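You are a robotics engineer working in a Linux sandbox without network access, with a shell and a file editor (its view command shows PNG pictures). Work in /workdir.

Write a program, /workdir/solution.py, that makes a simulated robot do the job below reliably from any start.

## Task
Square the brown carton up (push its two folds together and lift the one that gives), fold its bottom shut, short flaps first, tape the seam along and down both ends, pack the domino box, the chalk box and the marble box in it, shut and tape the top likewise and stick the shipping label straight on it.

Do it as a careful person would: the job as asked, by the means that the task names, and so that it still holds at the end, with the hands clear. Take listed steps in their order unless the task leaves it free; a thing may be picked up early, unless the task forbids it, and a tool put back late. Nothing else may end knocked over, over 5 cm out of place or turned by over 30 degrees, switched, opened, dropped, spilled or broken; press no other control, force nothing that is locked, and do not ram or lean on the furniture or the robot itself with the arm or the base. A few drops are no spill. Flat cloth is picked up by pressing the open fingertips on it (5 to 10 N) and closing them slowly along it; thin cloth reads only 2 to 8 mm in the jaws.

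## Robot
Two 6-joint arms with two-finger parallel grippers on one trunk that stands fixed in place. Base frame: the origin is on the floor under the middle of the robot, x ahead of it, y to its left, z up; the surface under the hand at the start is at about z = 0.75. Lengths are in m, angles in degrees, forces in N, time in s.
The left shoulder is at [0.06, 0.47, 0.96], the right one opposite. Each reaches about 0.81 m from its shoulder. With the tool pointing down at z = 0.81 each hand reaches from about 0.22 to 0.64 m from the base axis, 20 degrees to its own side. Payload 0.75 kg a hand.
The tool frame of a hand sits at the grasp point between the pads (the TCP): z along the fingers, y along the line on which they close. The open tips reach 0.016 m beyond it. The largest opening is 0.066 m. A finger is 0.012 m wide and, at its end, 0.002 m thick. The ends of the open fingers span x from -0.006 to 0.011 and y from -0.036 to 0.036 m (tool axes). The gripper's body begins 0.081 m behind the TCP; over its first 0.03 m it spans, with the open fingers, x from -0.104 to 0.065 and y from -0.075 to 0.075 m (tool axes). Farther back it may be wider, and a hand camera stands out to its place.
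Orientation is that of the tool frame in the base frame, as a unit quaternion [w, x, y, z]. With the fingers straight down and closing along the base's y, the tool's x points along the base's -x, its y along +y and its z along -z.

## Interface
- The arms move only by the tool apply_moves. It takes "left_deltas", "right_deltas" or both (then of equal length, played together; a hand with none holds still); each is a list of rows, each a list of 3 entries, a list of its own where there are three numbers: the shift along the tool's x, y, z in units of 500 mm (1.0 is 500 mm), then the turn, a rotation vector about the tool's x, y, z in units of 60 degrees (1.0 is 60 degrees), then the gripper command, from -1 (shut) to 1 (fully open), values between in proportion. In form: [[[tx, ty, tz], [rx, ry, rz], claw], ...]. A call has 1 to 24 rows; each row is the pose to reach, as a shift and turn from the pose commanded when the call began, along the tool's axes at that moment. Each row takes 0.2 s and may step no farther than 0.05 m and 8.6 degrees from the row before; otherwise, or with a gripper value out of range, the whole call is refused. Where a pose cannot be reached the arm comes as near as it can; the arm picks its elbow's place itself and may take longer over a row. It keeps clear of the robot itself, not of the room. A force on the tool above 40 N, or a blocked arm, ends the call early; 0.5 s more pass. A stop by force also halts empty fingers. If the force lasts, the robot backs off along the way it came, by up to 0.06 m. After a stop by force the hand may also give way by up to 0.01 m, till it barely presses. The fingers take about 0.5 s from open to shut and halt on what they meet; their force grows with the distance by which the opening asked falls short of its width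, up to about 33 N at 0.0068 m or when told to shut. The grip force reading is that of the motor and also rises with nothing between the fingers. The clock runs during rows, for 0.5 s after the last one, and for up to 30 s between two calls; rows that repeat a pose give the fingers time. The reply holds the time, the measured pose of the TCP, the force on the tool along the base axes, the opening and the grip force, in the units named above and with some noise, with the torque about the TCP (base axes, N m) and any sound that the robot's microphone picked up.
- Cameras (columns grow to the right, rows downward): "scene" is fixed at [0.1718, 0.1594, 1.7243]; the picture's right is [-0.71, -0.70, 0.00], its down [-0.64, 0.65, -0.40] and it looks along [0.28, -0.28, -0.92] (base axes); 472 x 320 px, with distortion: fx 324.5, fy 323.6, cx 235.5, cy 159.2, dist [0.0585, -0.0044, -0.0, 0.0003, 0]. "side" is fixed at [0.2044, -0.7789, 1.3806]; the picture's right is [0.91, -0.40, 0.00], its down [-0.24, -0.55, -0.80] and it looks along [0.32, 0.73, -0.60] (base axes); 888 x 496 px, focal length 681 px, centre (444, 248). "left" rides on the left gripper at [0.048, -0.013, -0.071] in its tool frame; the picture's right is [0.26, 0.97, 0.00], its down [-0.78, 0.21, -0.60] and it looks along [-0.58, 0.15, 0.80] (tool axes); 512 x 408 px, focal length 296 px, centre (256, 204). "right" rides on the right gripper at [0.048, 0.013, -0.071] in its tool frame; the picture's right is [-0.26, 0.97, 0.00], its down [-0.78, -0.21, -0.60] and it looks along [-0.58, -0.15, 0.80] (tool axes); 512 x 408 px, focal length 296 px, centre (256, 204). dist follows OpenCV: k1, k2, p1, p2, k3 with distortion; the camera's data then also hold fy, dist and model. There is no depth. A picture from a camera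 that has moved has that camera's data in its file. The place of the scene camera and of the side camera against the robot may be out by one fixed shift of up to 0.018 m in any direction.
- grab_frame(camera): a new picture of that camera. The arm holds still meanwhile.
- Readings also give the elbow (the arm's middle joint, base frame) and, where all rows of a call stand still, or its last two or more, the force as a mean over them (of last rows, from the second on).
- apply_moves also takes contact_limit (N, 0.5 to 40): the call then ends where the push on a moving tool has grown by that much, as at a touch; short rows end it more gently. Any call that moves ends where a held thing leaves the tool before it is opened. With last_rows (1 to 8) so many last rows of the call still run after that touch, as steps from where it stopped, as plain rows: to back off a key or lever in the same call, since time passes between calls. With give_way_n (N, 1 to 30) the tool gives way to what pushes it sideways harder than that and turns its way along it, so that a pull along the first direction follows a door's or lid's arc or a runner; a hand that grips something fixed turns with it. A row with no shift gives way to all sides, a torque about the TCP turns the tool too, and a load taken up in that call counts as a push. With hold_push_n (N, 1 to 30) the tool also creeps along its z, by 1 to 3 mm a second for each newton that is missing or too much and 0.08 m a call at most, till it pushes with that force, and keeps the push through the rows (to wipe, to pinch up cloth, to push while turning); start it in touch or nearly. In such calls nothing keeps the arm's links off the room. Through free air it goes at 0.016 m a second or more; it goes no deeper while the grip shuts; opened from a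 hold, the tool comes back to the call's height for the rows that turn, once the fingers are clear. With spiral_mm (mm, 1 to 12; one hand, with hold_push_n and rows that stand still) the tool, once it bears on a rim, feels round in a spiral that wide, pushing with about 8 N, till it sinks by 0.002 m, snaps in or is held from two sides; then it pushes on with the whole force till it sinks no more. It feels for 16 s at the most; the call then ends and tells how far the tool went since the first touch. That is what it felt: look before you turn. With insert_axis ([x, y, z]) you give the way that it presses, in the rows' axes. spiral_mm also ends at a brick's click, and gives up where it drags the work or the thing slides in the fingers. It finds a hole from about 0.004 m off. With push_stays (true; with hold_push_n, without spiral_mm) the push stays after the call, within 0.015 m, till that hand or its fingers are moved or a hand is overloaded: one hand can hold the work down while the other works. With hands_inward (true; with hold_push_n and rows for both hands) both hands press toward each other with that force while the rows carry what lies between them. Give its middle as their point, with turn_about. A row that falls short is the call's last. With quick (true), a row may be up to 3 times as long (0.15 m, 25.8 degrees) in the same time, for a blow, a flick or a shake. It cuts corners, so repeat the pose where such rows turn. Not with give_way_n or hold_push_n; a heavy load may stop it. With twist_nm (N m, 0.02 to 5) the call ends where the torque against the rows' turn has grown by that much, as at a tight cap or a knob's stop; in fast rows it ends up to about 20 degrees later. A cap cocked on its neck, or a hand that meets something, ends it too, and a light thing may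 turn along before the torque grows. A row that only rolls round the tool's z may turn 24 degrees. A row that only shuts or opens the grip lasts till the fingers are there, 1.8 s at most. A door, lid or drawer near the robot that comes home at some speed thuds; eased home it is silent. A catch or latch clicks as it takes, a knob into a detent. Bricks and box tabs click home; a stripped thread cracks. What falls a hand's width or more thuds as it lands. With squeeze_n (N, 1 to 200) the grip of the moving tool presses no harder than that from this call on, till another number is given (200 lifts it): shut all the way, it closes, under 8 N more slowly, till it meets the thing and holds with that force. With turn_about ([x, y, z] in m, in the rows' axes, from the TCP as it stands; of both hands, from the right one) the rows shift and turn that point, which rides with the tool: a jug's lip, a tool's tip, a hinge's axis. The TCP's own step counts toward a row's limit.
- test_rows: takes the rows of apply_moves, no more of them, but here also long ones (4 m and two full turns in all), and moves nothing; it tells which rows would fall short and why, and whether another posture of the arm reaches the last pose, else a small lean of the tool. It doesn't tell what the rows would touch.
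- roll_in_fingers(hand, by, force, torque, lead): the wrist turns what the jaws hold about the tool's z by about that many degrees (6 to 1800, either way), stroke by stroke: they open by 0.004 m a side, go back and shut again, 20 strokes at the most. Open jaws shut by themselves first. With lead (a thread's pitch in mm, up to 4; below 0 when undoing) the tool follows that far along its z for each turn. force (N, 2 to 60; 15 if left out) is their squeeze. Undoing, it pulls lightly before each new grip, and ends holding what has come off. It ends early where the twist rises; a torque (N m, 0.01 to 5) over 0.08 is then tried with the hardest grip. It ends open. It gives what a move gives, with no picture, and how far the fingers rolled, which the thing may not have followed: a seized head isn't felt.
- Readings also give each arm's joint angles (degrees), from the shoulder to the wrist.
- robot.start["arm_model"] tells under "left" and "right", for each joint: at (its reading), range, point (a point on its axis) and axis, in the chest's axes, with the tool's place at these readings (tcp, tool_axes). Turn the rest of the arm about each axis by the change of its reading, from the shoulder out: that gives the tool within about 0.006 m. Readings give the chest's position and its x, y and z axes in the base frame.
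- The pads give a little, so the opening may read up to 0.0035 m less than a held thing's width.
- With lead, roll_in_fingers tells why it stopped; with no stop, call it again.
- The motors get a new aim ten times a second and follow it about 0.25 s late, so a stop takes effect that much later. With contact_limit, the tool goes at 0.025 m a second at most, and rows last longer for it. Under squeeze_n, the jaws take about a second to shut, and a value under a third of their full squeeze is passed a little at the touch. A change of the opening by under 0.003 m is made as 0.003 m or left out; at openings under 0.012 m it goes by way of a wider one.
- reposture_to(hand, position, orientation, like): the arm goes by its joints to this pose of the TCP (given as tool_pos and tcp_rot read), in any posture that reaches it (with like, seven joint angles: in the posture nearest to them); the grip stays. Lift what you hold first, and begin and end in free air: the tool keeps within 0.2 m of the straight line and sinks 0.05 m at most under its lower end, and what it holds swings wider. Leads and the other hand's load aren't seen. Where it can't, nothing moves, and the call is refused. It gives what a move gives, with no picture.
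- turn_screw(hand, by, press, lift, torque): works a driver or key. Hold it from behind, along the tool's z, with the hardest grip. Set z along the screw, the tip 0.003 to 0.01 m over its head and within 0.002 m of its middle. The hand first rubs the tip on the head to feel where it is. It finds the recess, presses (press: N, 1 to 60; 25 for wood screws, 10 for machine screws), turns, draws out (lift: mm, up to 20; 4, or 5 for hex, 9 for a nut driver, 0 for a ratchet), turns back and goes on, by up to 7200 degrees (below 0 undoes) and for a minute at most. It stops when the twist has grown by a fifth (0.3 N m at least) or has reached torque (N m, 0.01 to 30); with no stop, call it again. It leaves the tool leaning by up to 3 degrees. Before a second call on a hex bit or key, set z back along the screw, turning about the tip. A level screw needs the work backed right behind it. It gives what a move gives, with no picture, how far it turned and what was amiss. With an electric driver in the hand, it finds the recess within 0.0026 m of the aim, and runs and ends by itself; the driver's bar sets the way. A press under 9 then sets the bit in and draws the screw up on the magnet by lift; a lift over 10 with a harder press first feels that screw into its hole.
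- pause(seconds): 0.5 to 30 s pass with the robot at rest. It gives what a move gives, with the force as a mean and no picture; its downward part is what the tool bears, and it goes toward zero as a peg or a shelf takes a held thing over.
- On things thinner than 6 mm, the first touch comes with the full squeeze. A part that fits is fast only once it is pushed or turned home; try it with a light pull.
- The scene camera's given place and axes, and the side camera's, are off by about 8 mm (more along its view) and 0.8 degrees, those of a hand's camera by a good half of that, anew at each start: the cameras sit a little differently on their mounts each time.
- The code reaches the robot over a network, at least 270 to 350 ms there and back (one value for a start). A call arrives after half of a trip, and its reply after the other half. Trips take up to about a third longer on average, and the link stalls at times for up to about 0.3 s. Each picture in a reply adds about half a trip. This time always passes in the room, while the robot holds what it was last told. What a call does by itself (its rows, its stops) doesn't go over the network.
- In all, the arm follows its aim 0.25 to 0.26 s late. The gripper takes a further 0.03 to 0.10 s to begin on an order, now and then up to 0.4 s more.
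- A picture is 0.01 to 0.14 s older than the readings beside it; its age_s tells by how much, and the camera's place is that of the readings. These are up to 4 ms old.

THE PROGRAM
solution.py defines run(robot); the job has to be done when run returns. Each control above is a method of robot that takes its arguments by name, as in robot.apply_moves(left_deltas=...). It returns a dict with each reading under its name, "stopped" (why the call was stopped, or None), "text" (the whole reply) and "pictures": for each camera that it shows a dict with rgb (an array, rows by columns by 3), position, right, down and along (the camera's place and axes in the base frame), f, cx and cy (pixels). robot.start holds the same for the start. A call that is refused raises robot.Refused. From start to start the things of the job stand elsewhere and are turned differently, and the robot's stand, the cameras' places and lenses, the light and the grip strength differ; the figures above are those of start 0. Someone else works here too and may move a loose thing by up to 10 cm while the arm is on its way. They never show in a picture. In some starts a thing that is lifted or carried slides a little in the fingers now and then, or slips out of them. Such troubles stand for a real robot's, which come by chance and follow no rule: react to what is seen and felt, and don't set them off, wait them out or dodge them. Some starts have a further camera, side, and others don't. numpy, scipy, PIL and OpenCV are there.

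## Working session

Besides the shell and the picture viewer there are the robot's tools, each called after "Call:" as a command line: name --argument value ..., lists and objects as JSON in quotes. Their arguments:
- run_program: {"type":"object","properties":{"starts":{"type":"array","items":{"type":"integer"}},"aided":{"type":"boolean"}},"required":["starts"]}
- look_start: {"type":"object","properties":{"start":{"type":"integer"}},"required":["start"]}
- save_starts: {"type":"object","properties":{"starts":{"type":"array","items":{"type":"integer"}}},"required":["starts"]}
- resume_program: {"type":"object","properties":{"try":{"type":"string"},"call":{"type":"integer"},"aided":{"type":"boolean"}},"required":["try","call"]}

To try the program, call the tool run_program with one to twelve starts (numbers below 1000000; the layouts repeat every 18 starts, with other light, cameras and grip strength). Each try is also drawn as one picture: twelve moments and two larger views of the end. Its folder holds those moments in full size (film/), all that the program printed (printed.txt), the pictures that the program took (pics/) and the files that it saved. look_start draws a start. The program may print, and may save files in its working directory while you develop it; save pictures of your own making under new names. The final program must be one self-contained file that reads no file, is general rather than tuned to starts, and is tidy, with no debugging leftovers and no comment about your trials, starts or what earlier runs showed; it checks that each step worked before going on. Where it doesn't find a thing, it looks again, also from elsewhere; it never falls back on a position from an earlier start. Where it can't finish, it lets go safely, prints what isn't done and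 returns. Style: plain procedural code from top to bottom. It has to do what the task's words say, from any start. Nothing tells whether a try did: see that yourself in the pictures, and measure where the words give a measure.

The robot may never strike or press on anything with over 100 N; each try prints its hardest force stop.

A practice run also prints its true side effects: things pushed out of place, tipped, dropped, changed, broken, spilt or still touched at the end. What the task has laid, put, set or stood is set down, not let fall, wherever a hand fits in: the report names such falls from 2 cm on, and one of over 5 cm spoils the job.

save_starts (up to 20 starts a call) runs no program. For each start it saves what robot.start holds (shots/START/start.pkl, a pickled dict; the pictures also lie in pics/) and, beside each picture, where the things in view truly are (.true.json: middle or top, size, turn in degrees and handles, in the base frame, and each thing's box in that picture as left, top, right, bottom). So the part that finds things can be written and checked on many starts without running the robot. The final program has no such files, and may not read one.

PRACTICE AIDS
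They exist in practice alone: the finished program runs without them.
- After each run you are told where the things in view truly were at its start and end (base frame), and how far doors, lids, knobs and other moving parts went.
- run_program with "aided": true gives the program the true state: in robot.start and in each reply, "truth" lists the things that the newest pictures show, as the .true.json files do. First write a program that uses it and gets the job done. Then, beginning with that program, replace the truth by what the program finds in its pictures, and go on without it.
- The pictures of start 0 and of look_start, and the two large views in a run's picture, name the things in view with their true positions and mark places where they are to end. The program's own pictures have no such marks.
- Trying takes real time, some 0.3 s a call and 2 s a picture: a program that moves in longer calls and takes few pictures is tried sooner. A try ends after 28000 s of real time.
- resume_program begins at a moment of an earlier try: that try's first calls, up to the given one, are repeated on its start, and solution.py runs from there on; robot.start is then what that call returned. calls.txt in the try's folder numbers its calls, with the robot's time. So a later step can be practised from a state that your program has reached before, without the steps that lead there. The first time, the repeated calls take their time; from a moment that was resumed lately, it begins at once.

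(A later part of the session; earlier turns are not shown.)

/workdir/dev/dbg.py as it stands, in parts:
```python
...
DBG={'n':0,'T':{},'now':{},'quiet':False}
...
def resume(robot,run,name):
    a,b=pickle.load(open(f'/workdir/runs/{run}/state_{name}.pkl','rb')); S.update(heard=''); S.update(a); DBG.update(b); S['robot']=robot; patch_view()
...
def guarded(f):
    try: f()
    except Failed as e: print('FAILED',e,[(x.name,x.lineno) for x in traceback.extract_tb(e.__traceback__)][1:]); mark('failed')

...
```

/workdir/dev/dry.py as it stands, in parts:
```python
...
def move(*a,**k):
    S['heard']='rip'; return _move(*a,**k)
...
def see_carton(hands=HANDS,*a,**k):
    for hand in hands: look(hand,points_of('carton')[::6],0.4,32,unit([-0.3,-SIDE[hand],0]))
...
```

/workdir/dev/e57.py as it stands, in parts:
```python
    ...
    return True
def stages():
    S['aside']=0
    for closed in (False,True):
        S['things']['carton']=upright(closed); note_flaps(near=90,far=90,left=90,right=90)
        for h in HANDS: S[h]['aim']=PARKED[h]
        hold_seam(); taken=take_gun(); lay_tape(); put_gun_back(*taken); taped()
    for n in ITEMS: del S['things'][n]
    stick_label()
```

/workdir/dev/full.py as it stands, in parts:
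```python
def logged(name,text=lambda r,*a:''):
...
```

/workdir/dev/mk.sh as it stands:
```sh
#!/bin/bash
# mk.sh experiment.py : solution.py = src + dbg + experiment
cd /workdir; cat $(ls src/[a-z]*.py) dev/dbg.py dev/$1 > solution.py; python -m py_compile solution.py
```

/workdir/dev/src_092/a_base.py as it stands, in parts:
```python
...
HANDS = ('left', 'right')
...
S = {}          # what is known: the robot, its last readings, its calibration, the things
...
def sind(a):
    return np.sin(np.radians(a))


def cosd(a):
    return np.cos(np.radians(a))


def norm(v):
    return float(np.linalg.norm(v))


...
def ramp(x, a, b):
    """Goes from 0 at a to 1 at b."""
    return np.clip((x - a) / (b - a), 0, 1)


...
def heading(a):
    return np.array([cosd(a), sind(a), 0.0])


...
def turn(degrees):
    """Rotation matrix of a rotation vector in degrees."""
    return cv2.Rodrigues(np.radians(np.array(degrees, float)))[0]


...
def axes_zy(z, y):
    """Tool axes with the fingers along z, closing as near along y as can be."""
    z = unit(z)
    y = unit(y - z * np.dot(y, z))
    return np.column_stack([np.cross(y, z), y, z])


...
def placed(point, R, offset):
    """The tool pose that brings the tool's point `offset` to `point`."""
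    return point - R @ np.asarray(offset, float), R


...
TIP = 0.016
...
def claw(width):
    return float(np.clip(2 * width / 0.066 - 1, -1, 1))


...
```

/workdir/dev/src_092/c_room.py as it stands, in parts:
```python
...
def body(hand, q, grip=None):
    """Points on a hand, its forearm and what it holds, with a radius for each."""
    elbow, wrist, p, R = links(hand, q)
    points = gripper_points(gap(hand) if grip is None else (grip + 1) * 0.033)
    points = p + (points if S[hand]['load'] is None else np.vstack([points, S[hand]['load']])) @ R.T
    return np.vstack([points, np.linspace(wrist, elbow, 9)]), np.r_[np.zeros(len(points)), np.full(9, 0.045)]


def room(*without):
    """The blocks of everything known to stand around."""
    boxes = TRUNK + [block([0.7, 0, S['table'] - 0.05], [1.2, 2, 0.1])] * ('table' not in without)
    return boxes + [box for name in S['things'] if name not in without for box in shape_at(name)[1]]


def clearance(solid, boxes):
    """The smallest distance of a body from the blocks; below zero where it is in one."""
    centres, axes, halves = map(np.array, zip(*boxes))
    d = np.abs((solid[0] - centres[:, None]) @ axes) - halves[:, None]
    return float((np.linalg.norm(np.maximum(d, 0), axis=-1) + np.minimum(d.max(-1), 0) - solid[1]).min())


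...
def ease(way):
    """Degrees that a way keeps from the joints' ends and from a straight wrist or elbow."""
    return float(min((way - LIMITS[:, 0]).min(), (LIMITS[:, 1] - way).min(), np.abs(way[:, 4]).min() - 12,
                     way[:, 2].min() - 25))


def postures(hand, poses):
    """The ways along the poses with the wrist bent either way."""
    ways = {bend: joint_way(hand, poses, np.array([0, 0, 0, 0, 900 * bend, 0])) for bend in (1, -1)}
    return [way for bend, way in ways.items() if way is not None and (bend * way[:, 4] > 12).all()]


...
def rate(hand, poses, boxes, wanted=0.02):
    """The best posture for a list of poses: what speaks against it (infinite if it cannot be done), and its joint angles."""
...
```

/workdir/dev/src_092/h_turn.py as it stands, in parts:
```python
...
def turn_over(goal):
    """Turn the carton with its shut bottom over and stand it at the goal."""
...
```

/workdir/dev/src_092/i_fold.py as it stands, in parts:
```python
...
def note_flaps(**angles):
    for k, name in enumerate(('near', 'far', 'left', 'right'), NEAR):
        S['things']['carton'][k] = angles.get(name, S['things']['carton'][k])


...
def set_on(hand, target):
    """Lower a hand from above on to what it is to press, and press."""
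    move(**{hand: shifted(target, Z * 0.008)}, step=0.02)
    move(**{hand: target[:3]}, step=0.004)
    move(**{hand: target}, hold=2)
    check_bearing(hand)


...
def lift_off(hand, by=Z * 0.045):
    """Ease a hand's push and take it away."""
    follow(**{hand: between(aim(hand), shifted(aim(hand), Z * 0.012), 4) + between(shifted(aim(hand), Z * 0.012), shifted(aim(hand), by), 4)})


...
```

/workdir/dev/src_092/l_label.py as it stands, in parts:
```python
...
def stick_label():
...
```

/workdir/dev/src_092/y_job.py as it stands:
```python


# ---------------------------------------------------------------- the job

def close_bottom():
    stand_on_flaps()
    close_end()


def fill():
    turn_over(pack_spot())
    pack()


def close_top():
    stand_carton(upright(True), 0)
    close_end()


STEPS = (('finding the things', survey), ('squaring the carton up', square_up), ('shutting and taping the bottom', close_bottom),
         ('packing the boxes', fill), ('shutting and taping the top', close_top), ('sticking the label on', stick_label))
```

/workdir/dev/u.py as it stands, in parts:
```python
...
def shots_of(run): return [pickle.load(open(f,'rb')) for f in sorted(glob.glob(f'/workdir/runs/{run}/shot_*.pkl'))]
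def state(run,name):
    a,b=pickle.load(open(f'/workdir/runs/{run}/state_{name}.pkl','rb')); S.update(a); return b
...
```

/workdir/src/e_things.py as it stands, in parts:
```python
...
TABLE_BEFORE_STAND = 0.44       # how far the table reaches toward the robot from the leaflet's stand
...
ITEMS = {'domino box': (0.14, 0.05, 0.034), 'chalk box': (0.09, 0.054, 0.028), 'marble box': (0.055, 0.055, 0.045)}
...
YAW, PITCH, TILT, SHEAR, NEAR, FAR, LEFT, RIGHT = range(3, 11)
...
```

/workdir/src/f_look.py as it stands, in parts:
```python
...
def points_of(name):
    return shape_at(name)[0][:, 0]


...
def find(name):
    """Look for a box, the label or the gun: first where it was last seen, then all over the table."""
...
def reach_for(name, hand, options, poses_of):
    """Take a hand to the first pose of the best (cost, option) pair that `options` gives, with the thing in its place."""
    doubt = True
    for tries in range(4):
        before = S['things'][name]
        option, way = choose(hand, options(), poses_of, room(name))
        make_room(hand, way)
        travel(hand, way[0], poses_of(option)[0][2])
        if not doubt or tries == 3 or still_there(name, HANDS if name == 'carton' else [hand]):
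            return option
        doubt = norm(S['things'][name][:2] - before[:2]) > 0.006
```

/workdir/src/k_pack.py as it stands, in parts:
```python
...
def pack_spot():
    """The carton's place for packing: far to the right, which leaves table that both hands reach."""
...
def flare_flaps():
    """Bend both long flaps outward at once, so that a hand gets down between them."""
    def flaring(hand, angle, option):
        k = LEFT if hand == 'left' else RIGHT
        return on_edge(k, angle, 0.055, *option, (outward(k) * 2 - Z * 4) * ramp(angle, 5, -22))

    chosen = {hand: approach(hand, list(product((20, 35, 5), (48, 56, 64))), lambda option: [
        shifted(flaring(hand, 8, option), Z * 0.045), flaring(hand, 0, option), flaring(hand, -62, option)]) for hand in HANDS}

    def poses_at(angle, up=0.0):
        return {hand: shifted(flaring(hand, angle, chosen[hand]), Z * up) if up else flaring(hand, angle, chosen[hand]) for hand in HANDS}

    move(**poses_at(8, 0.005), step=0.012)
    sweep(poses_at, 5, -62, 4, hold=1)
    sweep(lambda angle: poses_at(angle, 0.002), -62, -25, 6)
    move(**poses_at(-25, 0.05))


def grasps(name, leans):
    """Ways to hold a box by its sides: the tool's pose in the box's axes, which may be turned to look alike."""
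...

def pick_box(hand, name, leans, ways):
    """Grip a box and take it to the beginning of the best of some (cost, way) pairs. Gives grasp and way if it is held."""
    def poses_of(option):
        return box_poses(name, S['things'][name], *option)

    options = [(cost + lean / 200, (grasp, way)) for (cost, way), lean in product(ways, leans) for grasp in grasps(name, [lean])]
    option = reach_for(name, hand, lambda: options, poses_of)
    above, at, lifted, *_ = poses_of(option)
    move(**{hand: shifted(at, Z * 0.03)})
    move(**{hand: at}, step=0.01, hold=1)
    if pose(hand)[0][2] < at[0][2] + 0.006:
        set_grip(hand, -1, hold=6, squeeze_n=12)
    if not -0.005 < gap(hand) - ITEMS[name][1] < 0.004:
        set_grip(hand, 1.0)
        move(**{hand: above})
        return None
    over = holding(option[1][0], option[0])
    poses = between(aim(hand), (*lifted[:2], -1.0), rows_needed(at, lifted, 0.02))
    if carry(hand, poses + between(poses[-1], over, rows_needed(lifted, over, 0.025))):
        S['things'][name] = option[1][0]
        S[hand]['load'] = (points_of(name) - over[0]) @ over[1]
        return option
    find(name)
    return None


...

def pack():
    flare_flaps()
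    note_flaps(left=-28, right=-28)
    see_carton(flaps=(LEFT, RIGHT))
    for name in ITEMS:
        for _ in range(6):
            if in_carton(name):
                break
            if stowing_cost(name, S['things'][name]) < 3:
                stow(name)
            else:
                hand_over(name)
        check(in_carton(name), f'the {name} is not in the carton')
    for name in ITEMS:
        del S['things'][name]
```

```bash
cd /workdir && cat src/g_square.py src/l_label.py
```

```text
# ---------------------------------------------------------------- squaring the carton up

CORNER = {'left': np.array([-0.003, 0, TIP]), 'right': np.array([0.008, 0, TIP])}      # the tips' edges that face each other
# Lean and slant at which the left tip stands on the table with its foremost corner between the carton's layers.
STANCES = ((16, 0), (17, 12), (18, 24), (20, 36))
GRASPS = [(16 * abs(aside) + 0.02 * slant, (aside, lean, slant)) for lean, slant in STANCES for aside in (0, 0.02, -0.02, 0.035)]


def work_spot():
    """Where the carton is worked on: clear of the robot's base, and on the table in front of the stand."""
    return np.array([max(0.395, S['things']['stand'][0] - 0.335), -0.16, S['table']])


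def lying(foot, yaw, angle):
    """The place of the carton that lies on the long wall whose middle is at `foot`."""
    middle = foot - heading(yaw) * WIDE * cosd(angle) + Z * (CARD + WIDE * sind(angle))
    return np.r_[middle, yaw, 0, 90, angle, np.zeros(8)]


def foot_of(x):
    return np.r_[(x[:3] + heading(x[YAW]) * WIDE * cosd(x[SHEAR]))[:2], S['table']]


def on_fold(hand, foot, yaw, angle, grasp, out=0.0, up=0.0, force=0.0, rock=0.0):
    """A hand's pose on its fold of the lying carton. The left one presses along the table, the right one toward it.

    At first the left tip stands on the table and meets the fold between its layers, while the right one leans over it."""
    u, (aside, lean, slant) = heading(yaw), grasp
    foot = foot - np.cross(u, Z) * aside
    if hand == 'left':
        lean += rock + (47 - lean) * ramp(angle, 45, 84)
        R = turn(u * -slant * ramp(angle, 84, 45)) @ axes_zx(-Z * cosd(lean) - u * sind(lean), u)
        point = foot + u * (LONG + out + 0.002 * ramp(angle, 40, 70)) + Z * (0.0026 + 0.003 * ramp(angle, 24, 34) + 0.005 * ramp(angle, 45, 84) + up)
        return (*placed(point, R, CORNER[hand]), -1.0, -u * force - Z * 4 * ramp(angle, 30, 20) * (up == 0))
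    part, wall = ramp(angle, 30, 70), Z * sind(angle) - u * cosd(angle)
    lean = 8 + 20 * part
    point = foot - u * (LONG + out + 0.009 * part) + wall * 2 * WIDE + Z * (0.001 * part - 0.001 + up)
    push = force * unit(u * LONG - wall * WIDE) - wall * force * ramp(angle, 60, 82) * ramp(angle, 160, 100)
    return (*placed(point, axes_zx(-u * sind(lean) - Z * cosd(lean), u), CORNER[hand]), claw(0.03), push)


def opening(x, angle, plan, **how):
    """Both hands' poses while the carton opens and is steered to the plan's goal, where it lies across the table."""
    goal, grasp = plan
    part = ramp(angle, max(x[SHEAR], 30), 80)
    yaw = x[YAW] + part * (90 - x[YAW])
    fold = (1 - part) * (foot_of(x) + heading(x[YAW]) * (LONG + 0.005)) + part * (goal + Y * LONG)
    return {hand: on_fold(hand, fold - heading(yaw) * LONG, yaw, angle, grasp, **how) for hand in HANDS}


def ready(x, plan, up):
    """Both hands' poses beside the folds."""
    return dict(left=opening(x, x[SHEAR], plan, up=up)['left'], right=opening(x, x[SHEAR], plan, up=up - 0.002, out=0.019)['right'])


def come_to_folds(plans, poses_of):
    """Set both hands beside the folds. Gives that one of some (cost, plan) pairs whose further poses suit the arms best."""
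    for tries in range(4):
        x, boxes, best = S['things']['carton'], room('carton', 'table'), (np.inf, None, None)
        for price, plan in sorted(plans(x), key=lambda pair: pair[0]):
            if price < best[0]:
                poses = [ready(x, plan, 0.07), ready(x, plan, 0), *poses_of(x, plan)]
                rated = {hand: rate(hand, [both[hand] for both in poses if hand in both], boxes, 0.012) for hand in HANDS}
                best = min(best, (price + rated['left'][0] + rated['right'][0], plan, rated), key=lambda entry: entry[0])
        _, plan, rated = best
        check(plan, 'the hands cannot get at the folds of the carton')
        for hand in HANDS:
            travel(hand, rated[hand][1][0], ready(x, plan, 0)[hand][2])
        if tries == 3 or still_there('carton', HANDS):
            break
    move(**ready(S['things']['carton'], plan, 0.012), step=0.02)
    move(**ready(S['things']['carton'], plan, 0), step=0.003, hold=1)
    return plan


def leave_folds(yaw):
    """Ease the push of both hands and take them outward and up, from wherever they stand."""
    for far, up, step in ((0.003, 0.001, 0.001), (0.01, 0.005, 0.005), (0.008, 0.06, 0.03)):
        move(**{hand: shifted(aim(hand), Z * up - SIDE[hand] * heading(yaw) * far) for hand in HANDS}, step=step)


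def flat_spot(bother):
    """The place for the flat carton at which the left hand gets best at its fold, if it is worth the bother of sliding."""
    def cost(place):
        ends = place[:3] + np.array(list(product((-0.185, 0.185), (0, 0.12), [0]))) @ about_z(place[YAW]).T
        stance = min(price + rate('left', [on_fold('left', foot_of(place), place[YAW], 2, grasp, rock=rock) for rock in (-3, 6)], boxes)[0]
                     for price, grasp in GRASPS)
        return stance + 5 * ramp(bare_round(ends).min(), 0.025, 0) ** 2 + (place is not x) * (bother + 6 * norm(place[:2] - x[:2]))

    x, boxes = S['things']['carton'], room('carton', 'table')
    return min([x] + [np.r_[work_spot()[0] + far, x[1] + aside, x[2], 90, x[PITCH:]]
                      for far in (-0.025, 0, 0.025) for aside in np.arange(-0.05, 0.031, 0.01)], key=cost)


def slide_flat(goal):
    """Hold the flat carton lightly by its folds and slide it to the goal."""
    plans = [(price + lean / 30, (goal[:3], (aside, lean, slant))) for price, (aside, _, slant) in GRASPS for lean in (0, 6, 12, 20)]
    plan = come_to_folds(lambda x: plans, lambda x, plan: [ready(goal, plan, 0)])
    x = S['things']['carton']
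    move(**opening(x, 2.6, plan, force=1), step=0.003, hold=1)
    move(**opening(x, 4, plan, force=7), step=0.003, hold=1)
    sweep(lambda part: opening(x + (goal - x) * part, 4, plan, force=7), 0, 1, 0.06, hold=1)
    S['things']['carton'] = np.r_[goal[:3] + Y * 0.006, goal[YAW:]]
    leave_folds(90)


def fold_distance(angle):
    return 2 * norm(X * LONG + heading(angle) * WIDE)


def tip_distance():
    left, right = (pose(hand)[0] + pose(hand)[1] @ CORNER[hand] for hand in HANDS)
    return norm(left - right)


def folds_give(x, plan, most):
    """Push the folds together, tip the left fingers over and lift the right fold. Whether the walls then part."""
    def spare(angle, force, rock, step):
        moved = move(**opening(x, angle, plan, force=force, rock=rock), step=step, hold=1)
        return tip_distance() - fold_distance(angle) if moved else np.nan

    if not all(-0.005 < spare(angle, force, 0, 0.003) < 0.016 for angle, force in ((2.6, 1), (4, 6), (6, 10), (7, 14), (8, 17))):
        return False
    first = spare(8, most, most - 13, 0.004) - 0.0015
    return all(-0.009 < spare(angle, force, rock, 0.003) - first < 0.0035 for angle, force, rock in ((15, 16, 4), (22, 14, 2), (28, 14, 0)))


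def at_wall(foot, yaw, angle, aside, lean=50, out=0.002):
    """The left hand as a stop that keeps the lying carton from sliding, so high that the left wall can lean over it."""
    u = heading(yaw)
    point = foot + u * (LONG + CARD / sind(angle) + out) - np.cross(u, Z) * aside + (Z * sind(angle) - u * cosd(angle)) * 0.062
    return (*placed(point + Z * 0.002, axes_zx(-Z * cosd(lean) - u * sind(lean), u), CORNER['left']), -1.0)


def leave_wall(yaw):
    back = shifted(aim('left'), -aim('left')[1][:, 2] * 0.045)
    follow(left=between(aim('left'), back, 4) + between(back, shifted(back, heading(yaw) * 0.04 + Z * 0.13), 4))


def open_carton(tries):
    """Push the folds together, lift the right one and take it on past square."""
    def plans(x):
        for far, aside in product((0, -0.03), (0, 0.025, -0.025, 0.05, -0.05)):
            goal = np.array([work_spot()[0] + 0.025 + far, (x[1] + work_spot()[1]) / 2 + aside, S['table']])
            bent = model_of('carton')(lying(goal, 90, 135))[0].mean(1)
            crowded = 6 * ramp(clearance((bent, 0), room('carton', 'table')), 0.03, -0.01) ** 2 + 8 * np.hypot(far, aside)
            yield from ((crowded + price, (goal, grasp)) for price, grasp in GRASPS)

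    def poses_of(x, plan):
        return [opening(x, x[SHEAR], plan, rock=6), *(opening(x, angle, plan) for angle in (30, 45, 60, 72, 84)),
                dict(left=at_wall(plan[0], 90, 108, plan[1][0]), right=opening(x, 122, plan)['right'])]

    def bent(angle, force=7.5, **how):
        return dict(right=on_fold('right', plan[0], 90, angle, plan[1], force=force, **how))

    spot = flat_spot(-0.8 if tries == 1 else 0.8)
    if spot is not S['things']['carton'] and spot[SHEAR] < 10:
        slide_flat(spot)
    plan = come_to_folds(plans, poses_of)
    x = S['things']['carton']
    if x[SHEAR] > 10:
        move(**opening(x, x[SHEAR], plan, force=3), step=0.003, hold=1)
    elif not folds_give(x, plan, min(20 + tries, 23)):
        return leave_folds(x[YAW])
    if not sweep(lambda angle: opening(x, angle, plan, force=14 - 8 * ramp(angle, 35, 80)), max(28, x[SHEAR]), 84, 3, hold=1):
        return leave_folds(x[YAW])
    S['things']['carton'] = lying(plan[0], 90, 72)
    shift('left', Y * 0.002 + Z * 0.012, step=0.004)
    move(left=at_wall(plan[0], 90, 84, plan[1][0]), step=0.008, hold=1)
    sweep(lambda angle: dict(bent(angle), left=at_wall(plan[0], 90, angle, plan[1][0])), 84, 108, 3, hold=1)
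    leave_wall(90)
    sweep(bent, 108, 122, 3, hold=1)
    call('pause', seconds=4)
    sweep(lambda a: bent(a, 6 * ramp(a, 75, 122), up=0.012 * ramp(a, 110, 80), out=0.012 * ramp(a, 95, 65)), 122, 60, 5)
    shift('right', Z * 0.07)


def on_top_fold(x, angle, sense, force=0.0, out=0.0, up=0.0):
    """The right hand astride the upper fold of the lying carton: one tip on its top, the other on its right wall."""
    u, high = heading(x[YAW]), 2 * WIDE * sind(angle) + CARD - 0.0125
    point = foot_of(x) - u * (LONG + CARD / sind(angle) + high * cosd(angle) / sind(angle) + out) + Z * (CARD + high + up)
    push = force * (u * 0.3 * ramp(angle, x[SHEAR], 100) * ramp(angle, 135, 105) - Z * np.interp(angle, (70, 92), (0.4, 1)))
    return (*placed(point, axes_zy(u * sind(18) - Z * cosd(18), u * sense), (0.0025, -0.02 * sense, TIP)), claw(0.04), push)


def overbend(goal):
    """Bend the walls on past square and hold them there, so that they spring back to square."""
    def poses_of(sense):
        x = S['things']['carton']
        return [on_top_fold(x, x[SHEAR], sense, 0, 0.012, 0.06)] + [on_top_fold(x, angle, sense) for angle in (x[SHEAR], 110, goal)]

    def stop(angle, stance, out=0.004):
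        return at_wall(foot_of(x), x[YAW], angle, *stance, out)

    def bent(angle):
        return on_top_fold(x, angle, sense, 8 * ramp(angle, x[SHEAR] - 6, x[SHEAR] + 10))

    sense = reach_for('carton', 'right', lambda: [(0, 1), (0, -1)], poses_of)
    x = S['things']['carton']
    stance = approach('left', [(aside, lean) for lean in (50, 60, 70) for aside in (0, -0.02, 0.02, 0.036)], lambda stance: [
        shifted(stop(x[SHEAR], stance, 0.02), Z * 0.05), stop(x[SHEAR], stance), stop(106, stance)])
    move(left=stop(x[SHEAR], stance, 0.012), right=on_top_fold(x, x[SHEAR], sense, 0, 0.012, 0.008), step=0.02)
    move(left=stop(x[SHEAR], stance), right=on_top_fold(x, x[SHEAR], sense, 0, 0.006), step=0.004)
    bending = sweep(lambda angle: dict(left=stop(angle, stance), right=bent(angle)), x[SHEAR], 106, 3.5, hold=1)
    leave_wall(x[YAW])
    if bending and sweep(lambda angle: dict(right=bent(angle)), 106, goal, 3.5, hold=1):
        call('pause', seconds=8)
        sweep(lambda angle: dict(right=on_top_fold(x, angle, sense, 6 * ramp(angle, goal - 35, goal), 0.008 * ramp(angle, 105, 90),
                                                   0.006 * ramp(angle, 115, 95))), goal, 88, 4)
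        S['things']['carton'] = lying(foot_of(x), x[YAW], 90)
    shift('right', Z * 0.06)


def square_up():
    goal = 138
    for tries in range(9):
        if S['things']['carton'][SHEAR] < 55:
            open_carton(tries)
        else:
            overbend(goal)
            goal += 3
        x = S['things']['carton']
        see_carton(shear=True, guesses=[lying(foot_of(x), x[YAW], angle) for angle in (2, 20, 38, 56, 74, 92)])
        x = S['things']['carton']
        if x[SHEAR] > 84:
            return
        S['things']['carton'] = lying(foot_of(x), x[YAW], x[SHEAR] if x[SHEAR] > 8 else 2)
    raise Failed('the carton does not come square')


# ---------------------------------------------------------------- the label

HELD = 0.014        # how much of the label's end is between the fingers
LABEL_LEFT = 0.031      # how far to the left of the seam the label's middle goes


def on_label(point, way, pitch, sense, grip=-1.0):
    """The left hand with one finger over the other and its tips at a point. It points along a way and down by `pitch`."""
    return (*placed(point, axes_zy(way * cosd(pitch) - Z * sind(pitch), Z * sense), (0.002, 0, TIP)), grip)


def peeling(option):
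    """The left hand's poses on to the label's free end, and away with it."""
    x = S['things']['label']
    way = heading(x[YAW])
    end = x[:3] + Z * LABEL[2] - way * (LABEL[0] - HELD)
    return [on_label(end + way * on + Z * up, way, *option, claw(width)) for on, up, width in (
        (-0.035, 0.04, 0.035), (-0.027, 0.002, 0.035), (0, -0.003, 0.035), (-0.02, 0.035, 0), (-0.03, 0.08, 0), (-0.02, 0.12, 0))]


def laying(up, sense, slid=(0, 0, 0), back=0.0, grip=-1.0):
    """The left hand's pose with the label's held end this high over the carton and its free end at its place."""
    middle, t, w = seam()
    near = np.sqrt((2 * LABEL[0] - HELD) ** 2 - min(up, 0.045) ** 2) - LABEL[0] + back + slid[0]
    point = middle + t * near + w * (LABEL_LEFT - slid[1]) + Z * (HIGH + 0.002 + up)
    return on_label(point, about_z(-slid[2]) @ -t, np.interp(up, (0.012, 0.045), (26, 12)), sense, grip)


def dabbing(near):
    """Poses of the right hand with its open tips on the label."""
    w = seam()[2]
    return [(*pressing(near, LABEL_LEFT, axes_zy(leaning(lean, 0), w * sense), 0.05)[:3], -Z * 7)
            for lean in (-12, 0, -24) for sense in (1, -1)]


def see_label(shot, tip, yaw, droop):
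    """How far the label that reaches from a point toward a heading has slid along and across, and swung. None if it is not there."""
    def model(x):
        way, side = heading(yaw + x[2]), heading(yaw + x[2] + 90)
        spine = np.cumsum([0 * Z] + [(way * cosd(a) - Z * sind(a)) * LABEL[0] / 4 for a in np.linspace(x[3], x[4], 8)], 0)
        spine = tip + unit(spine[1]) * (x[0] - HELD) + side * x[1] + spine
        return line_edges(*(spine + side * LABEL[1]), *(spine - side * LABEL[1])[::-1], spine[0] + side * LABEL[1]), []

    shot = dict(shot, free=free_view(dict(shot, masks=shot['masks'][:2])))
    fits = [refine([shot], model, (0, across, swung, 13 * droop, 35 * droop), (0.001, 0.001, 0.7, droop, 2 * droop), blurs=(4, 2.5, 1.6, 1))
            for across, swung in product((0, -0.012, 0.012), (0, -12, 12, -25, 25))]
    x, strength, _ = max(fits, key=lambda fit: fit[2])
    rim = model(x)[0].mean(1)
    white = sample(coloured(shot, None), project(shot, 0.8 * rim + 0.2 * rim.mean(0))).mean()
    return x[:3] if strength > 1.5 and white > 0.4 else None


def take_label():
    """Peel the label off its feeder and hold it over the carton. Gives which finger is uppermost and how the label sits."""
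    def hovering(sense):
        return [laying(up, sense) for up in (0.1, 0.045, 0.012)]

    def options():
        costs = {sense: rate('left', hovering(sense), room('carton'))[0] for sense in (1, -1)}
        return [(abs(pitch - 22) / 20 + costs[sense], (pitch, sense)) for pitch, sense in product((22, 30, 38, 45), costs)]

    option = reach_for('label', 'left', options, peeling)
    poses = peeling(option)
    move(left=poses[1], hold=1)
    move(left=poses[2], step=0.008, hold=1)
    set_grip('left', -1, hold=4, squeeze_n=200)
    for target, step in zip(poses[3:], (0.005, 0.008, 0.02)):
        move(left=target, step=step)
    for tries in range(3):
        S['left']['load'] = outline([-0.038, -0.04, 0], [0.038, 0.04, 0.115])
        approach('left', [option[1]], hovering)
        S['left']['load'] = np.array([Z * TIP])
        middle, t, w = seam()
        shot = look('right', middle + Z * 0.12 + w * LABEL_LEFT + np.outer((-0.06, 0, 0.06), t), 0.3, 45, -w)
        if tries == 2 or still_there('carton', ['right']):
            p, R = pose('left')
            return option[1], see_label(shot, p + R @ (0.002, 0, TIP), yaw_of(R[:, 2]), 1)


def lay_label(sense, slid):
    """Lay the label's free end on the carton, pin it there, let go of the other end and press it all down."""
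    for up in (0.07, 0.045, 0.03, 0.02):
        move(left=laying(up, sense, slid), step=0.005, hold=1)
    press('right', dabbing(-0.04))
    move(left=laying(0.02, sense, slid, 0, claw(0.014)), hold=3)
    move(left=laying(0.018, sense, slid, 0.03, claw(0.014)), step=0.004, hold=1)
    move(left=laying(0.06, sense, slid, 0.06, claw(0.014)))
    empty('left')
    park('left')
    for near in (-0.015, 0.015, 0.04):
        target = pressing(near, LABEL_LEFT, aim('right')[1], 0.05)
        move(right=shifted(aim('right'), Z * 0.025), step=0.01)
        move(right=shifted(target, Z * 0.025))
        set_on('right', (*target[:3], -Z * 7))
    lift_off('right')


def stick_label():
    for _ in range(4):
        sense, slid = take_label()
        if slid is not None:
            break
        empty('left')
        find('label')
    check(slid is not None, 'the label does not come off its feeder')
    lay_label(sense, slid)
    see_carton()
    middle, t, w = seam()
    place = middle + Z * (HIGH + 0.002) + w * LABEL_LEFT
    shot = look('right', place + np.outer((-0.06, 0, 0.06), t), 0.26, 10)
    slid = see_label(shot, place + t * (LABEL[0] - HELD), yaw_of(-t), 0)
    check(slid is not None and abs(slid[2]) < 6, 'the label does not lie straight on the carton')
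```

```bash
cd /workdir && for r in 087_start20 084_start9 077_start1 095_start8; do echo $r; grep -E "still_there|set_box" runs/$r/log.txt | tr '\n' ';'; echo; done; python - <<'EOF'
exec(open('/workdir/dev/u.py').read())
for r in ['087_start20','084_start9','077_start1','095_start8','095_start10','077_start3','086_start3','086_start1']:
    last={}
    print(r)
    for s in shots_of(r):
        for k,t in (s['truth'] or {}).items():
            if 'box' in k and 'centre' in t:
                c=np.array(t['centre'])
                if k not in last or norm(c-last[k])>.012: print('   ',s['n'],k,c,t['yaw']); last[k]=c
EOF
```

```text
087_start20
306 set_box ('left', 'domino box');327 set_box ('right', 'domino box');348 still_there chalk box;360 set_box ('left', 'chalk box');395 set_box ('right', 'chalk box');411 set_box ('left', 'marble box');431 set_box ('right', 'marble box');575 still_there gun;
084_start9
259 still_there carton;270 still_there carton;281 still_there carton;318 set_box ('left', 'domino box');339 set_box ('right', 'domino box');354 set_box ('left', 'chalk box');373 set_box ('right', 'chalk box');389 set_box ('left', 'marble box');409 set_box ('right', 'marble box');419 still_there marble box;
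077_start1
277 set_box ('left', 'domino box');296 set_box ('right', 'domino box');312 set_box ('left', 'chalk box');332 set_box ('right', 'chalk box');347 set_box ('left', 'marble box');366 set_box ('right', 'marble box');376 still_there marble box;447 still_there gun;
095_start8
293 set_box ('left', 'domino box');312 set_box ('right', 'domino box');327 set_box ('left', 'chalk box');337 still_there chalk box;
087_start20
    5 domino box [0.317 0.127 0.773] -94.0
    5 chalk box [0.407 0.1   0.77 ] -87.0
    5 marble box [0.414 0.21  0.778] -83.0
    310 domino box [ 0.294 -0.036  0.767] -90.0
    319 domino box [ 0.372 -0.276  0.962] -177.0
    329 domino box [ 0.359 -0.273  0.774] -177.0
    342 chalk box [0.326 0.115 0.77 ] -86.0
    364 chalk box [ 0.262 -0.041  0.764] 60.0
    387 chalk box [ 0.37  -0.273  0.958] 3.0
    397 chalk box [ 0.355 -0.273  0.805] 3.0
    416 marble box [ 0.382 -0.039  0.772] 120.0
    423 marble box [ 0.434 -0.272  0.964] 93.0
    433 marble box [ 0.466 -0.269  0.78 ] 93.0
    450 domino box [ 0.36  -0.147  0.774] 158.0
    450 chalk box [ 0.357 -0.146  0.805] -22.0
    450 marble box [ 0.459 -0.19   0.78 ] 67.0
084_start9
    5 domino box [0.249 0.155 0.773] -93.0
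    5 chalk box [0.339 0.13  0.77 ] -86.0
    5 marble box [0.344 0.24  0.778] -82.0
    322 domino box [ 0.329 -0.058  0.767] -90.0
    331 domino box [ 0.376 -0.263  0.965] -178.0
    341 domino box [ 0.363 -0.262  0.774] -178.0
    358 chalk box [ 0.27  -0.037  0.764] 30.0
    365 chalk box [ 0.374 -0.261  0.961] 1.0
    375 chalk box [ 0.36  -0.261  0.805] 1.0
    393 marble box [ 0.39  -0.037  0.772] 120.0
    401 marble box [ 0.437 -0.261  0.968] 91.0
    411 marble box [ 0.468 -0.261  0.78 ] 91.0
    431 domino box [ 0.368 -0.145  0.774] 158.0
    431 chalk box [ 0.365 -0.143  0.805] -23.0
    431 marble box [ 0.464 -0.187  0.78 ] 67.0
    480 marble box [ 0.455 -0.201  0.78 ] 62.0
077_start1
    5 domino box [0.273 0.247 0.773] -98.0
    5 chalk box [0.361 0.214 0.77 ] -91.0
    5 marble box [0.375 0.323 0.778] -87.0
    281 domino box [0.299 0.023 0.767] 30.0
    288 domino box [ 0.377 -0.191  0.963] 1.0
    298 domino box [ 0.365 -0.189  0.774] 1.0
    316 chalk box [ 0.27  -0.018  0.764] 60.0
    324 chalk box [ 0.376 -0.191  0.962] 4.0
    334 chalk box [ 0.363 -0.19   0.805] 4.0
    351 marble box [0.327 0.022 0.772] -59.0
    358 marble box [ 0.439 -0.189  0.969] -89.0
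    368 marble box [ 0.472 -0.189  0.78 ] -89.0
    388 domino box [ 0.366 -0.141  0.774] -20.0
    388 chalk box [ 0.364 -0.141  0.805] -18.0
    437 marble box [ 0.459 -0.194  0.78 ] -115.0
095_start8
    5 domino box [0.37  0.245 0.773] -92.0
    5 chalk box [0.46  0.221 0.77 ] -85.0
    5 marble box [0.464 0.331 0.778] -81.0
    297 domino box [ 0.345 -0.028  0.767] -105.0
    304 domino box [ 0.378 -0.238  0.961] -176.0
    314 domino box [ 0.367 -0.237  0.774] -176.0
    331 chalk box [ 0.315 -0.076  0.764] -165.0
095_start10
    5 domino box [0.368 0.176 0.773] -87.0
    5 chalk box [0.46 0.16 0.77] -80.0
    5 marble box [0.454 0.27  0.778] -76.0
    327 domino box [ 0.339 -0.028  0.767] 90.0
    335 domino box [ 0.384 -0.264  0.963] 2.0
    345 domino box [ 0.368 -0.262  0.774] 1.0
    360 chalk box [0.4   0.055 0.767] -157.0
    385 chalk box [ 0.354 -0.019  0.764] 150.0
    392 chalk box [ 0.384 -0.263  0.96 ] -180.0
    402 chalk box [ 0.368 -0.261  0.805] 180.0
    421 marble box [0.369 0.001 0.772] 120.0
    428 marble box [ 0.449 -0.263  0.965] 90.0
    438 marble box [ 0.479 -0.262  0.78 ] 90.0
    455 domino box [ 0.367 -0.149  0.774] -21.0
    455 chalk box [ 0.366 -0.148  0.805] 157.0
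    455 marble box [ 0.469 -0.191  0.78 ] 68.0
    504 marble box [ 0.46  -0.204  0.78 ] 63.0
077_start3
    5 domino box [0.393 0.176 0.773] -86.0
    5 chalk box [0.485 0.162 0.77 ] -79.0
    5 marble box [0.477 0.272 0.778] -75.0
086_start3
    5 domino box [0.393 0.176 0.773] -86.0
    5 chalk box [0.485 0.162 0.77 ] -79.0
    5 marble box [0.477 0.272 0.778] -75.0
    291 domino box [ 0.297 -0.037  0.767] 91.0
    299 domino box [ 0.378 -0.247  0.96 ] 1.0
    309 domino box [ 0.365 -0.246  0.774] 1.0
    327 chalk box [ 0.295 -0.016  0.764] 61.0
    334 chalk box [ 0.376 -0.247  0.96 ] 1.0
    344 chalk box [ 0.362 -0.248  0.805] 1.0
    362 marble box [ 0.327 -0.016  0.772] -59.0
    369 marble box [ 0.442 -0.249  0.967] -89.0
    379 marble box [ 0.471 -0.247  0.78 ] -89.0
    394 domino box [ 0.364 -0.145  0.774] -21.0
    394 chalk box [ 0.36  -0.145  0.805] -21.0
    394 marble box [ 0.462 -0.185  0.78 ] -111.0
086_start1
    5 domino box [0.273 0.247 0.773] -98.0
    5 chalk box [0.361 0.214 0.77 ] -91.0
    5 marble box [0.375 0.323 0.778] -87.0
    296 domino box [0.301 0.005 0.767] -149.0
    303 domino box [ 0.374 -0.194  0.963] -175.0
    313 domino box [ 0.363 -0.195  0.776] -175.0
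    330 chalk box [ 0.27  -0.017  0.764] -119.0
    337 chalk box [ 0.377 -0.197  0.962] -174.0
    347 chalk box [ 0.362 -0.197  0.807] -173.0
    365 marble box [0.359 0.025 0.772] -59.0
    372 marble box [ 0.441 -0.192  0.97 ] -84.0
    382 marble box [ 0.473 -0.188  0.782] -84.0
    397 domino box [ 0.356 -0.14   0.774] 161.0
    397 chalk box [ 0.354 -0.143  0.805] 162.0
    397 marble box [ 0.459 -0.179  0.78 ] -109.0
```

```bash
cd /workdir && python - <<'EOF'
p='src/k_pack.py'; s=open(p).read()
s=s.replace('''    move(**poses_at(-25, 0.05))
''','''    move(**poses_at(-25, 0.05))
    note_flaps(left=-28, right=-28)
    see_carton(flaps=(LEFT, RIGHT))
''')
s=s.replace('''def pack():
    flare_flaps()
    note_flaps(left=-28, right=-28)
    see_carton(flaps=(LEFT, RIGHT))
    for name in ITEMS:
        for _ in range(6):''','''def pack():
    for name in ITEMS:
        for _ in range(9):''')
s=s.replace('''def pick_box(hand, name, leans, ways):''','''def drag_clear(name):
    """Pull a box out from where no hand can grip it, with the pad of one finger on its top."""
    def poses_of(option):
        (quarter, far, lean, sense), x, size = option, S['things'][name], ITEMS[name]
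        out = heading(x[YAW] + 90 * quarter)
        p, R = placed(x[:3] + Z * size[2] + out * (size[quarter % 2] / 2 - 0.013),
                      axes_zy(-out * sind(lean) - Z * cosd(lean), out * sense), (0.0025, -0.015 * sense, TIP))
        return [(p + Z * 0.05, R, claw(0.03)), (p, R, claw(0.03), -Z * 4), (p + out * far, R, claw(0.03), -Z * 4)]

    def options():
        x = S['things'][name]
        for quarter, far in product(range(4), (0.03, 0.055, 0.08)):
            points = points_of(name) + heading(x[YAW] + 90 * quarter) * far
            if points[:, 0].min() > S['things']['stand'][0] - TABLE_BEFORE_STAND:
                cost = 8 * ramp(clearance((points, 0), room(name, 'table')), 0.11, 0) + 10 * far
                yield from ((cost + lean / 100, (quarter, far, lean, sense)) for lean in (25, 35, 45) for sense in (1, -1))

    hand = min(HANDS, key=lambda hand: min(cost + rate(hand, poses_of(option), room(name))[0] for cost, option in options()))
    _, on, away = poses_of(reach_for(name, hand, options, poses_of))
    set_on(hand, on)
    move(**{hand: away}, step=0.005, hold=1)
    lift_off(hand)
    S['things'][name] = S['things'][name] + np.r_[away[0] - on[0], 0]
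    find(name)


def pick_box(hand, name, leans, ways):''')
s=s.replace('''    option = reach_for(name, hand, lambda: options, poses_of)
    above, at, lifted, *_ = poses_of(option)
''','''    before = S['things'][name]
    try:
        option = reach_for(name, hand, lambda: options, poses_of)
    except Failed:
        return drag_clear(name) if S['things'][name] is before else None
    above, at, lifted, *_ = poses_of(option)
''')
open(p,'w').write(s)
p='src/y_job.py'; s=open(p).read()
s=s.replace("    turn_over(pack_spot())\n    pack()","    turn_over(pack_spot())\n    flare_flaps()\n    pack()")
open(p,'w').write(s)
EOF
cat dev/full.py > dev/e69.py; cat >> dev/e69.py <<'EOF'
logged('drag_clear',lambda r,n:(S['things'][n],DBG['now'].get(n,{}).get('centre')))
def stages():
    pack(); close_top(); stick_label()
def run(robot):
    resume(robot,'095_start8','failed'); DBG['quiet']=True; guarded(stages); print(open('log.txt').read()[:600])
EOF
cat dev/mocks.py; sed 's/^def stages():/def stages():\n    drag_clear("chalk box"); say(S["things"]["chalk box"]); return\ndef x():/' dev/e69.py > dev/e69d.py; python dev/dry.py e69d.py 095_start8:failed -v
```

```text
DRY=True
def still_there(name,hands): return True
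_gap=gap
def gap(h):
    st=str(traceback.extract_stack())
    if S[h]['grip']>-1 or sys._getframe(1).f_code.co_name in('body','situated'): return _gap(h)
    if 'pick_box' in st or 'set_box' in st:
        f=sys._getframe()
        while f.f_code.co_name not in('pick_box','set_box'): f=f.f_back
        return ITEMS[f.f_locals['name']][1]
    return 0.02 if 'gun' not in S['things'] else 0.003
if 'flare_flaps' in globals():
    _flare=flare_flaps
    def flare_flaps(): _flare(); note_flaps(left=-25,right=-25)
    _set_box=set_box
    def set_box(h,name,grasp,way): say('      ',h,name,np.round(way[-1],3),'lean %.0f'%np.degrees(np.arccos(-grasp[1][2,2])),'camera %.0f'%grasp[1][0,0]); _set_box(h,name,grasp,way)
    _pick=pick_box
    def pick_box(h,name,*a): IGNORE.add(name); return _pick(h,name,*a)
def seen_grasp(h,name,g): return g
def see_label(*a): return A(0.001,0.003,2)
def taped(): return True
def see_gun(*a): pass
def folds_give(*a): return True
_see=see_carton
def see_carton(hands=HANDS,*a,**k):
    _see([h for h in hands if idle(h)])
    if S['things']['carton'][TILT]>45:
        s=look(hands[-1],points_of('carton')[::6],0.36,60,-X); p,R=forward('right',S['right']['aim']); c=p+R@S['right']['mount'][0]; d=c-S['things']['carton'][:3]
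        say('      end view: slant %.0f azimuth %.0f dist %.2f'%(np.degrees(np.arccos(unit(d)[2])),yaw_of(d),norm(d)),np.round(S['right']['aim']))
095_start8
    FAILED [('g', 5), ('drag_clear', 88), ('reach_for', 148), ('choose', 106)] the left arm has no room or no reach
```

```bash
cd /workdir && cat > dev/q16.py <<'EOF'
exec(open('/workdir/dev/u.py').read())
D=state('095_start8','failed'); name='chalk box'
def poses_of(option):
    (quarter, far, lean, sense), x, size = option, S['things'][name], ITEMS[name]
    out = heading(x[YAW] + 90 * quarter)
    p, R = placed(x[:3] + Z * size[2] + out * (size[quarter % 2] / 2 - 0.013),
                  axes_zy(-out * sind(lean) - Z * cosd(lean), out * sense), (0.0025, -0.015 * sense, TIP))
    return [(p + Z * 0.05, R, claw(0.03)), (p, R, claw(0.03), -Z * 4), (p + out * far, R, claw(0.03), -Z * 4)]
print(S['things']['stand'][0]-TABLE_BEFORE_STAND, points_of(name)[:,0].min())
for hand,q,lean,sense in product(HANDS,(1,2),(25,35,45),(1,-1)):
    P=poses_of((q,.055,lean,sense)); print(hand,q,lean,sense,[(round(ease(w)),[round(1000*min(clearance(body(hand,qq,t[2]),b) for qq,t in zip(w,P))) for b in (room(name,'table','carton'),room(name,'carton'),room(name))]) for w in postures(hand,P)])
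EOF
python dev/q16.py
```

```text
0.27003875395087945 0.26346781610562675
left 1 25 1 [(10, [22, 14, 14])]
left 1 25 -1 [(10, [16, 14, 14])]
left 1 35 1 []
left 1 35 -1 []
left 1 45 1 []
left 1 45 -1 []
left 2 25 1 []
left 2 25 -1 []
left 2 35 1 []
left 2 35 -1 []
left 2 45 1 []
left 2 45 -1 []
right 1 25 1 []
right 1 25 -1 []
right 1 35 1 []
right 1 35 -1 []
right 1 45 1 []
right 1 45 -1 []
right 2 25 1 [(19, [-35, -35, -35])]
right 2 25 -1 [(19, [-35, -35, -35])]
right 2 35 1 [(21, [-37, -37, -37])]
right 2 35 -1 [(20, [-37, -37, -37])]
right 2 45 1 [(28, [-35, -35, -35])]
right 2 45 -1 [(27, [-35, -35, -35]), (27, [-35, -35, -35])]
```

```bash
cd /workdir && python - <<'EOF'
p='src/k_pack.py'; s=open(p).read()
s=s.replace('''        (quarter, far, lean, sense), x, size = option, S['things'][name], ITEMS[name]
        out = heading(x[YAW] + 90 * quarter)
        p, R = placed(x[:3] + Z * size[2] + out * (size[quarter % 2] / 2 - 0.013),
                      axes_zy(-out * sind(lean) - Z * cosd(lean), out * sense), (0.0025, -0.015 * sense, TIP))
''','''        (quarter, far, lean, slant, sense), x, size = option, S['things'][name], ITEMS[name]
        out = heading(x[YAW] + 90 * quarter)
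        p, R = placed(x[:3] + Z * size[2] + out * (size[quarter % 2] / 2 - 0.013),
                      turn(out * slant) @ axes_zy(-out * sind(lean) - Z * cosd(lean), out * sense), (0.0025, -0.015 * sense, TIP))
''')
s=s.replace('''            if points[:, 0].min() > S['things']['stand'][0] - TABLE_BEFORE_STAND:
                cost = 8 * ramp(clearance((points, 0), room(name, 'table')), 0.11, 0) + 10 * far
                yield from ((cost + lean / 100, (quarter, far, lean, sense)) for lean in (25, 35, 45) for sense in (1, -1))
''','''            if points[:, 0].mean() > S['things']['stand'][0] - TABLE_BEFORE_STAND + 0.02:
                cost = 8 * ramp(clearance((points, 0), room(name, 'table')), 0.11, 0) + 10 * far
                yield from ((cost + abs(how[1]) / 30, (quarter, far, *how)) for how in product((15, 25, 35), (0, 18, -18), (1, -1)))
''')
open(p,'w').write(s)
EOF
python dev/dry.py e69d.py 095_start8:failed -v
```

```text
095_start8
    g:5>drag_clear:88>reach_for:149>make_room:180>park:173  [[25, -25, 125, 0, 75, 20]]
    g:5>drag_clear:88>reach_for:150  [[64, 43, 67, -10, 81, 51]]
    g:5>drag_clear:89>set_on:92 r:chalk box=9 [[64, 47, 69, -10, 76, 52]]
    g:5>drag_clear:89>set_on:93 r:chalk box=1 [[64, 48, 69, -10, 75, 52]]
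    g:5>drag_clear:89>set_on:94 r:chalk box=1 [[64, 48, 69, -10, 75, 52]]
    g:5>drag_clear:90 r:chalk box=1 [[66, 53, 60, -10, 80, 53]]
    g:5>drag_clear:91>lift_off:105  [[66, 49, 58, -10, 85, 52]]
    g:5>drag_clear:93>find:50>look:24  [[66, 35, 52, 2, 109, 22]]
    g:5>drag_clear:93>find:52>look:24  [[64, 37, 58, 1, 101, 21]]
[ 0.3061 -0.0477  0.7492 15.4204]
    ok, robot time 20 cpu 2
```

```bash
cd /workdir; bash dev/mk.sh e69.py
```

```text
(no output)
```

Call:
resume_program --try "095_start8" --call 337 --aided true

```text
start 8: the program ran to its end; ended at 1326 s after 263 calls; force stops 0; side effects: none; picture: runs/096_start8/film.png
truly, at the start (base frame, m): domino box middle [0.37, 0.245, 0.773], turned -92.0 degrees; brown carton inside top [0.444, -0.028, 0.828], turned -107.0 degrees; chalk box middle [0.46, 0.221, 0.77], turned -85.0 degrees; marble box middle [0.464, 0.331, 0.778], turned -81.0 degrees; shipping label middle [0.585, 0.247, 0.831], turned -89.0 degrees; brown carton back bottom flap middle [0.357, -0.158, 0.761], turned to 0.0 degrees (shut 90.0, open 0.0); brown carton front bottom flap middle [0.401, -0.015, 0.752], turned to 0.0 degrees (shut 90.0, open 0.0); brown carton right bottom flap middle [0.351, -0.193, 0.754], turned to -0.0 degrees (shut 90.0, open 0.0); brown carton left bottom flap middle [0.415, 0.018, 0.758], turned to 0.0 degrees (shut 90.0, open 0.0); brown carton back wall middle [0.442, -0.184, 0.761], turned to 178.0 degrees (shut 90.0, open 0.0); brown carton right wall middle [0.432, -0.218, 0.754], turned to 2.0 degrees (shut 90.0, open 0.0); brown carton left wall middle [0.497, -0.007, 0.758], turned to 2.0 degrees (shut 90.0, open 0.0); black packing board middle [0.485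, 0.281, 0.753], turned -89.0 degrees; brown carton back top flap middle [0.527, -0.21, 0.761], turned to 0.0 degrees (shut 90.0, open 0.0); brown carton front top flap middle [0.571, -0.067, 0.752], turned to 0.0 degrees (shut 90.0, open 0.0); brown carton right top flap middle [0.513, -0.243, 0.754], turned to -0.0 degrees (shut 90.0, open 0.0)
truly, at the end (base frame, m): brown carton middle [0.356, -0.24, 0.802], turned 152.0 degrees; domino box middle [0.365, -0.156, 0.774], turned 152.0 degrees; brown carton inside top [0.391, -0.172, 0.758], turned 152.0 degrees; chalk box middle [0.36, -0.154, 0.805], turned 154.0 degrees; marble box middle [0.454, -0.205, 0.78], turned -118.0 degrees; shipping label middle [0.402, -0.143, 0.855], turned -117.0 degrees; brown carton front top flap middle [0.373, -0.206, 0.853], turned to 90.2 degrees (shut 90.0, open 0.0); brown carton left top flap middle [0.455, -0.206, 0.849], turned to 89.9 degrees (shut 90.0, open 0.0); brown carton back top flap middle [0.407, -0.137, 0.853], turned to 90.2 degrees (shut 90.0, open 0.0); brown carton right top flap middle [0.325, -0.137, 0.849], turned to 89.9 degrees (shut 90.0, open 0.0); brown carton left wall middle [0.489, -0.223, 0.802], turned to 88.8 degrees (shut 90.0, open 0.0); brown carton back wall middle [0.424, -0.103, 0.802], turned to 91.2 degrees (shut 90.0, open 0.0); label feeder middle [0.611, 0.247, 0.793], turned -89.0 degrees; brown carton right wall middle [0.291, -0.119, 0.802], turned to 88.8 degrees (shut 90.0, open 0.0); brown carton left bottom flap middle [0.455, -0.206, 0.755], turned to 89.7 degrees (shut 90.0, open 0.0); brown carton front bottom flap middle [0.373, -0.206, 0.752], turned to 90.0 degrees (shut 90.0, open 0.0)
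truly, parts that move: brown carton back bottom flap turns from 90 (shut) to 0 (open) degrees: 0 at the start, -1.5 to 90.3 on the way, 90 at the end; brown carton front bottom flap turns from 90 (shut) to 0 (open) degrees: 0 at the start, -1.5 to 90.3 on the way, 90 at the end; brown carton right bottom flap turns from 90 (shut) to 0 (open) degrees: -0 at the start, -0 to 102.6 on the way, 89.7 at the end; brown carton left bottom flap turns from 90 (shut) to 0 (open) degrees: 0 at the start, 0 to 100.8 on the way, 89.7 at the end; brown carton back wall turns from 90 (shut) to 0 (open) degrees: 178 at the start, 45 to 178 on the way, 91.2 at the end; brown carton right wall turns from 90 (shut) to 0 (open) degrees: 2 at the start, 2 to 135 on the way, 88.8 at the end; brown carton left wall turns from 90 (shut) to 0 (open) degrees: 2 at the start, 2 to 135 on the way, 88.8 at the end; brown carton back top flap turns from 90 (shut) to 0 (open) degrees: 0 at the start, -61.8 to 90.3 on the way, 90.2 at the end
352 drag_clear (array([ 0.3085, -0.0509,  0.7489, 15.7554]), [0.31, -0.051, 0.764])
370 set_box ('right', 'chalk box')
385 set_box ('left', 'marble box')
405 set_box ('right', 'marble box')
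409 pack [ 394 -263  804] [  3   0   0  89   1   0 -30 -33] C[ 396 -264  802] y3.6 up[ 0 90  0] th89 babo=90 bat=-31 fbo=90 ft=-32 lbo=90
427 stand_carton [ 396 -160  805] [-21   0   0  89   0   1 -31 -33] C[ 396 -160  802] y-21.6 up[ 0 90  0] th89 babo=90 bat=-31 fbo=90 ft=-32 rbo=90
435 fold_short_flaps [ 396 -160  805] [-21   0   0  89  90  90 -31 -33] C[ 396 -160  802] y-21.6 up[ 0 90  0] th89 babo=90 b
```

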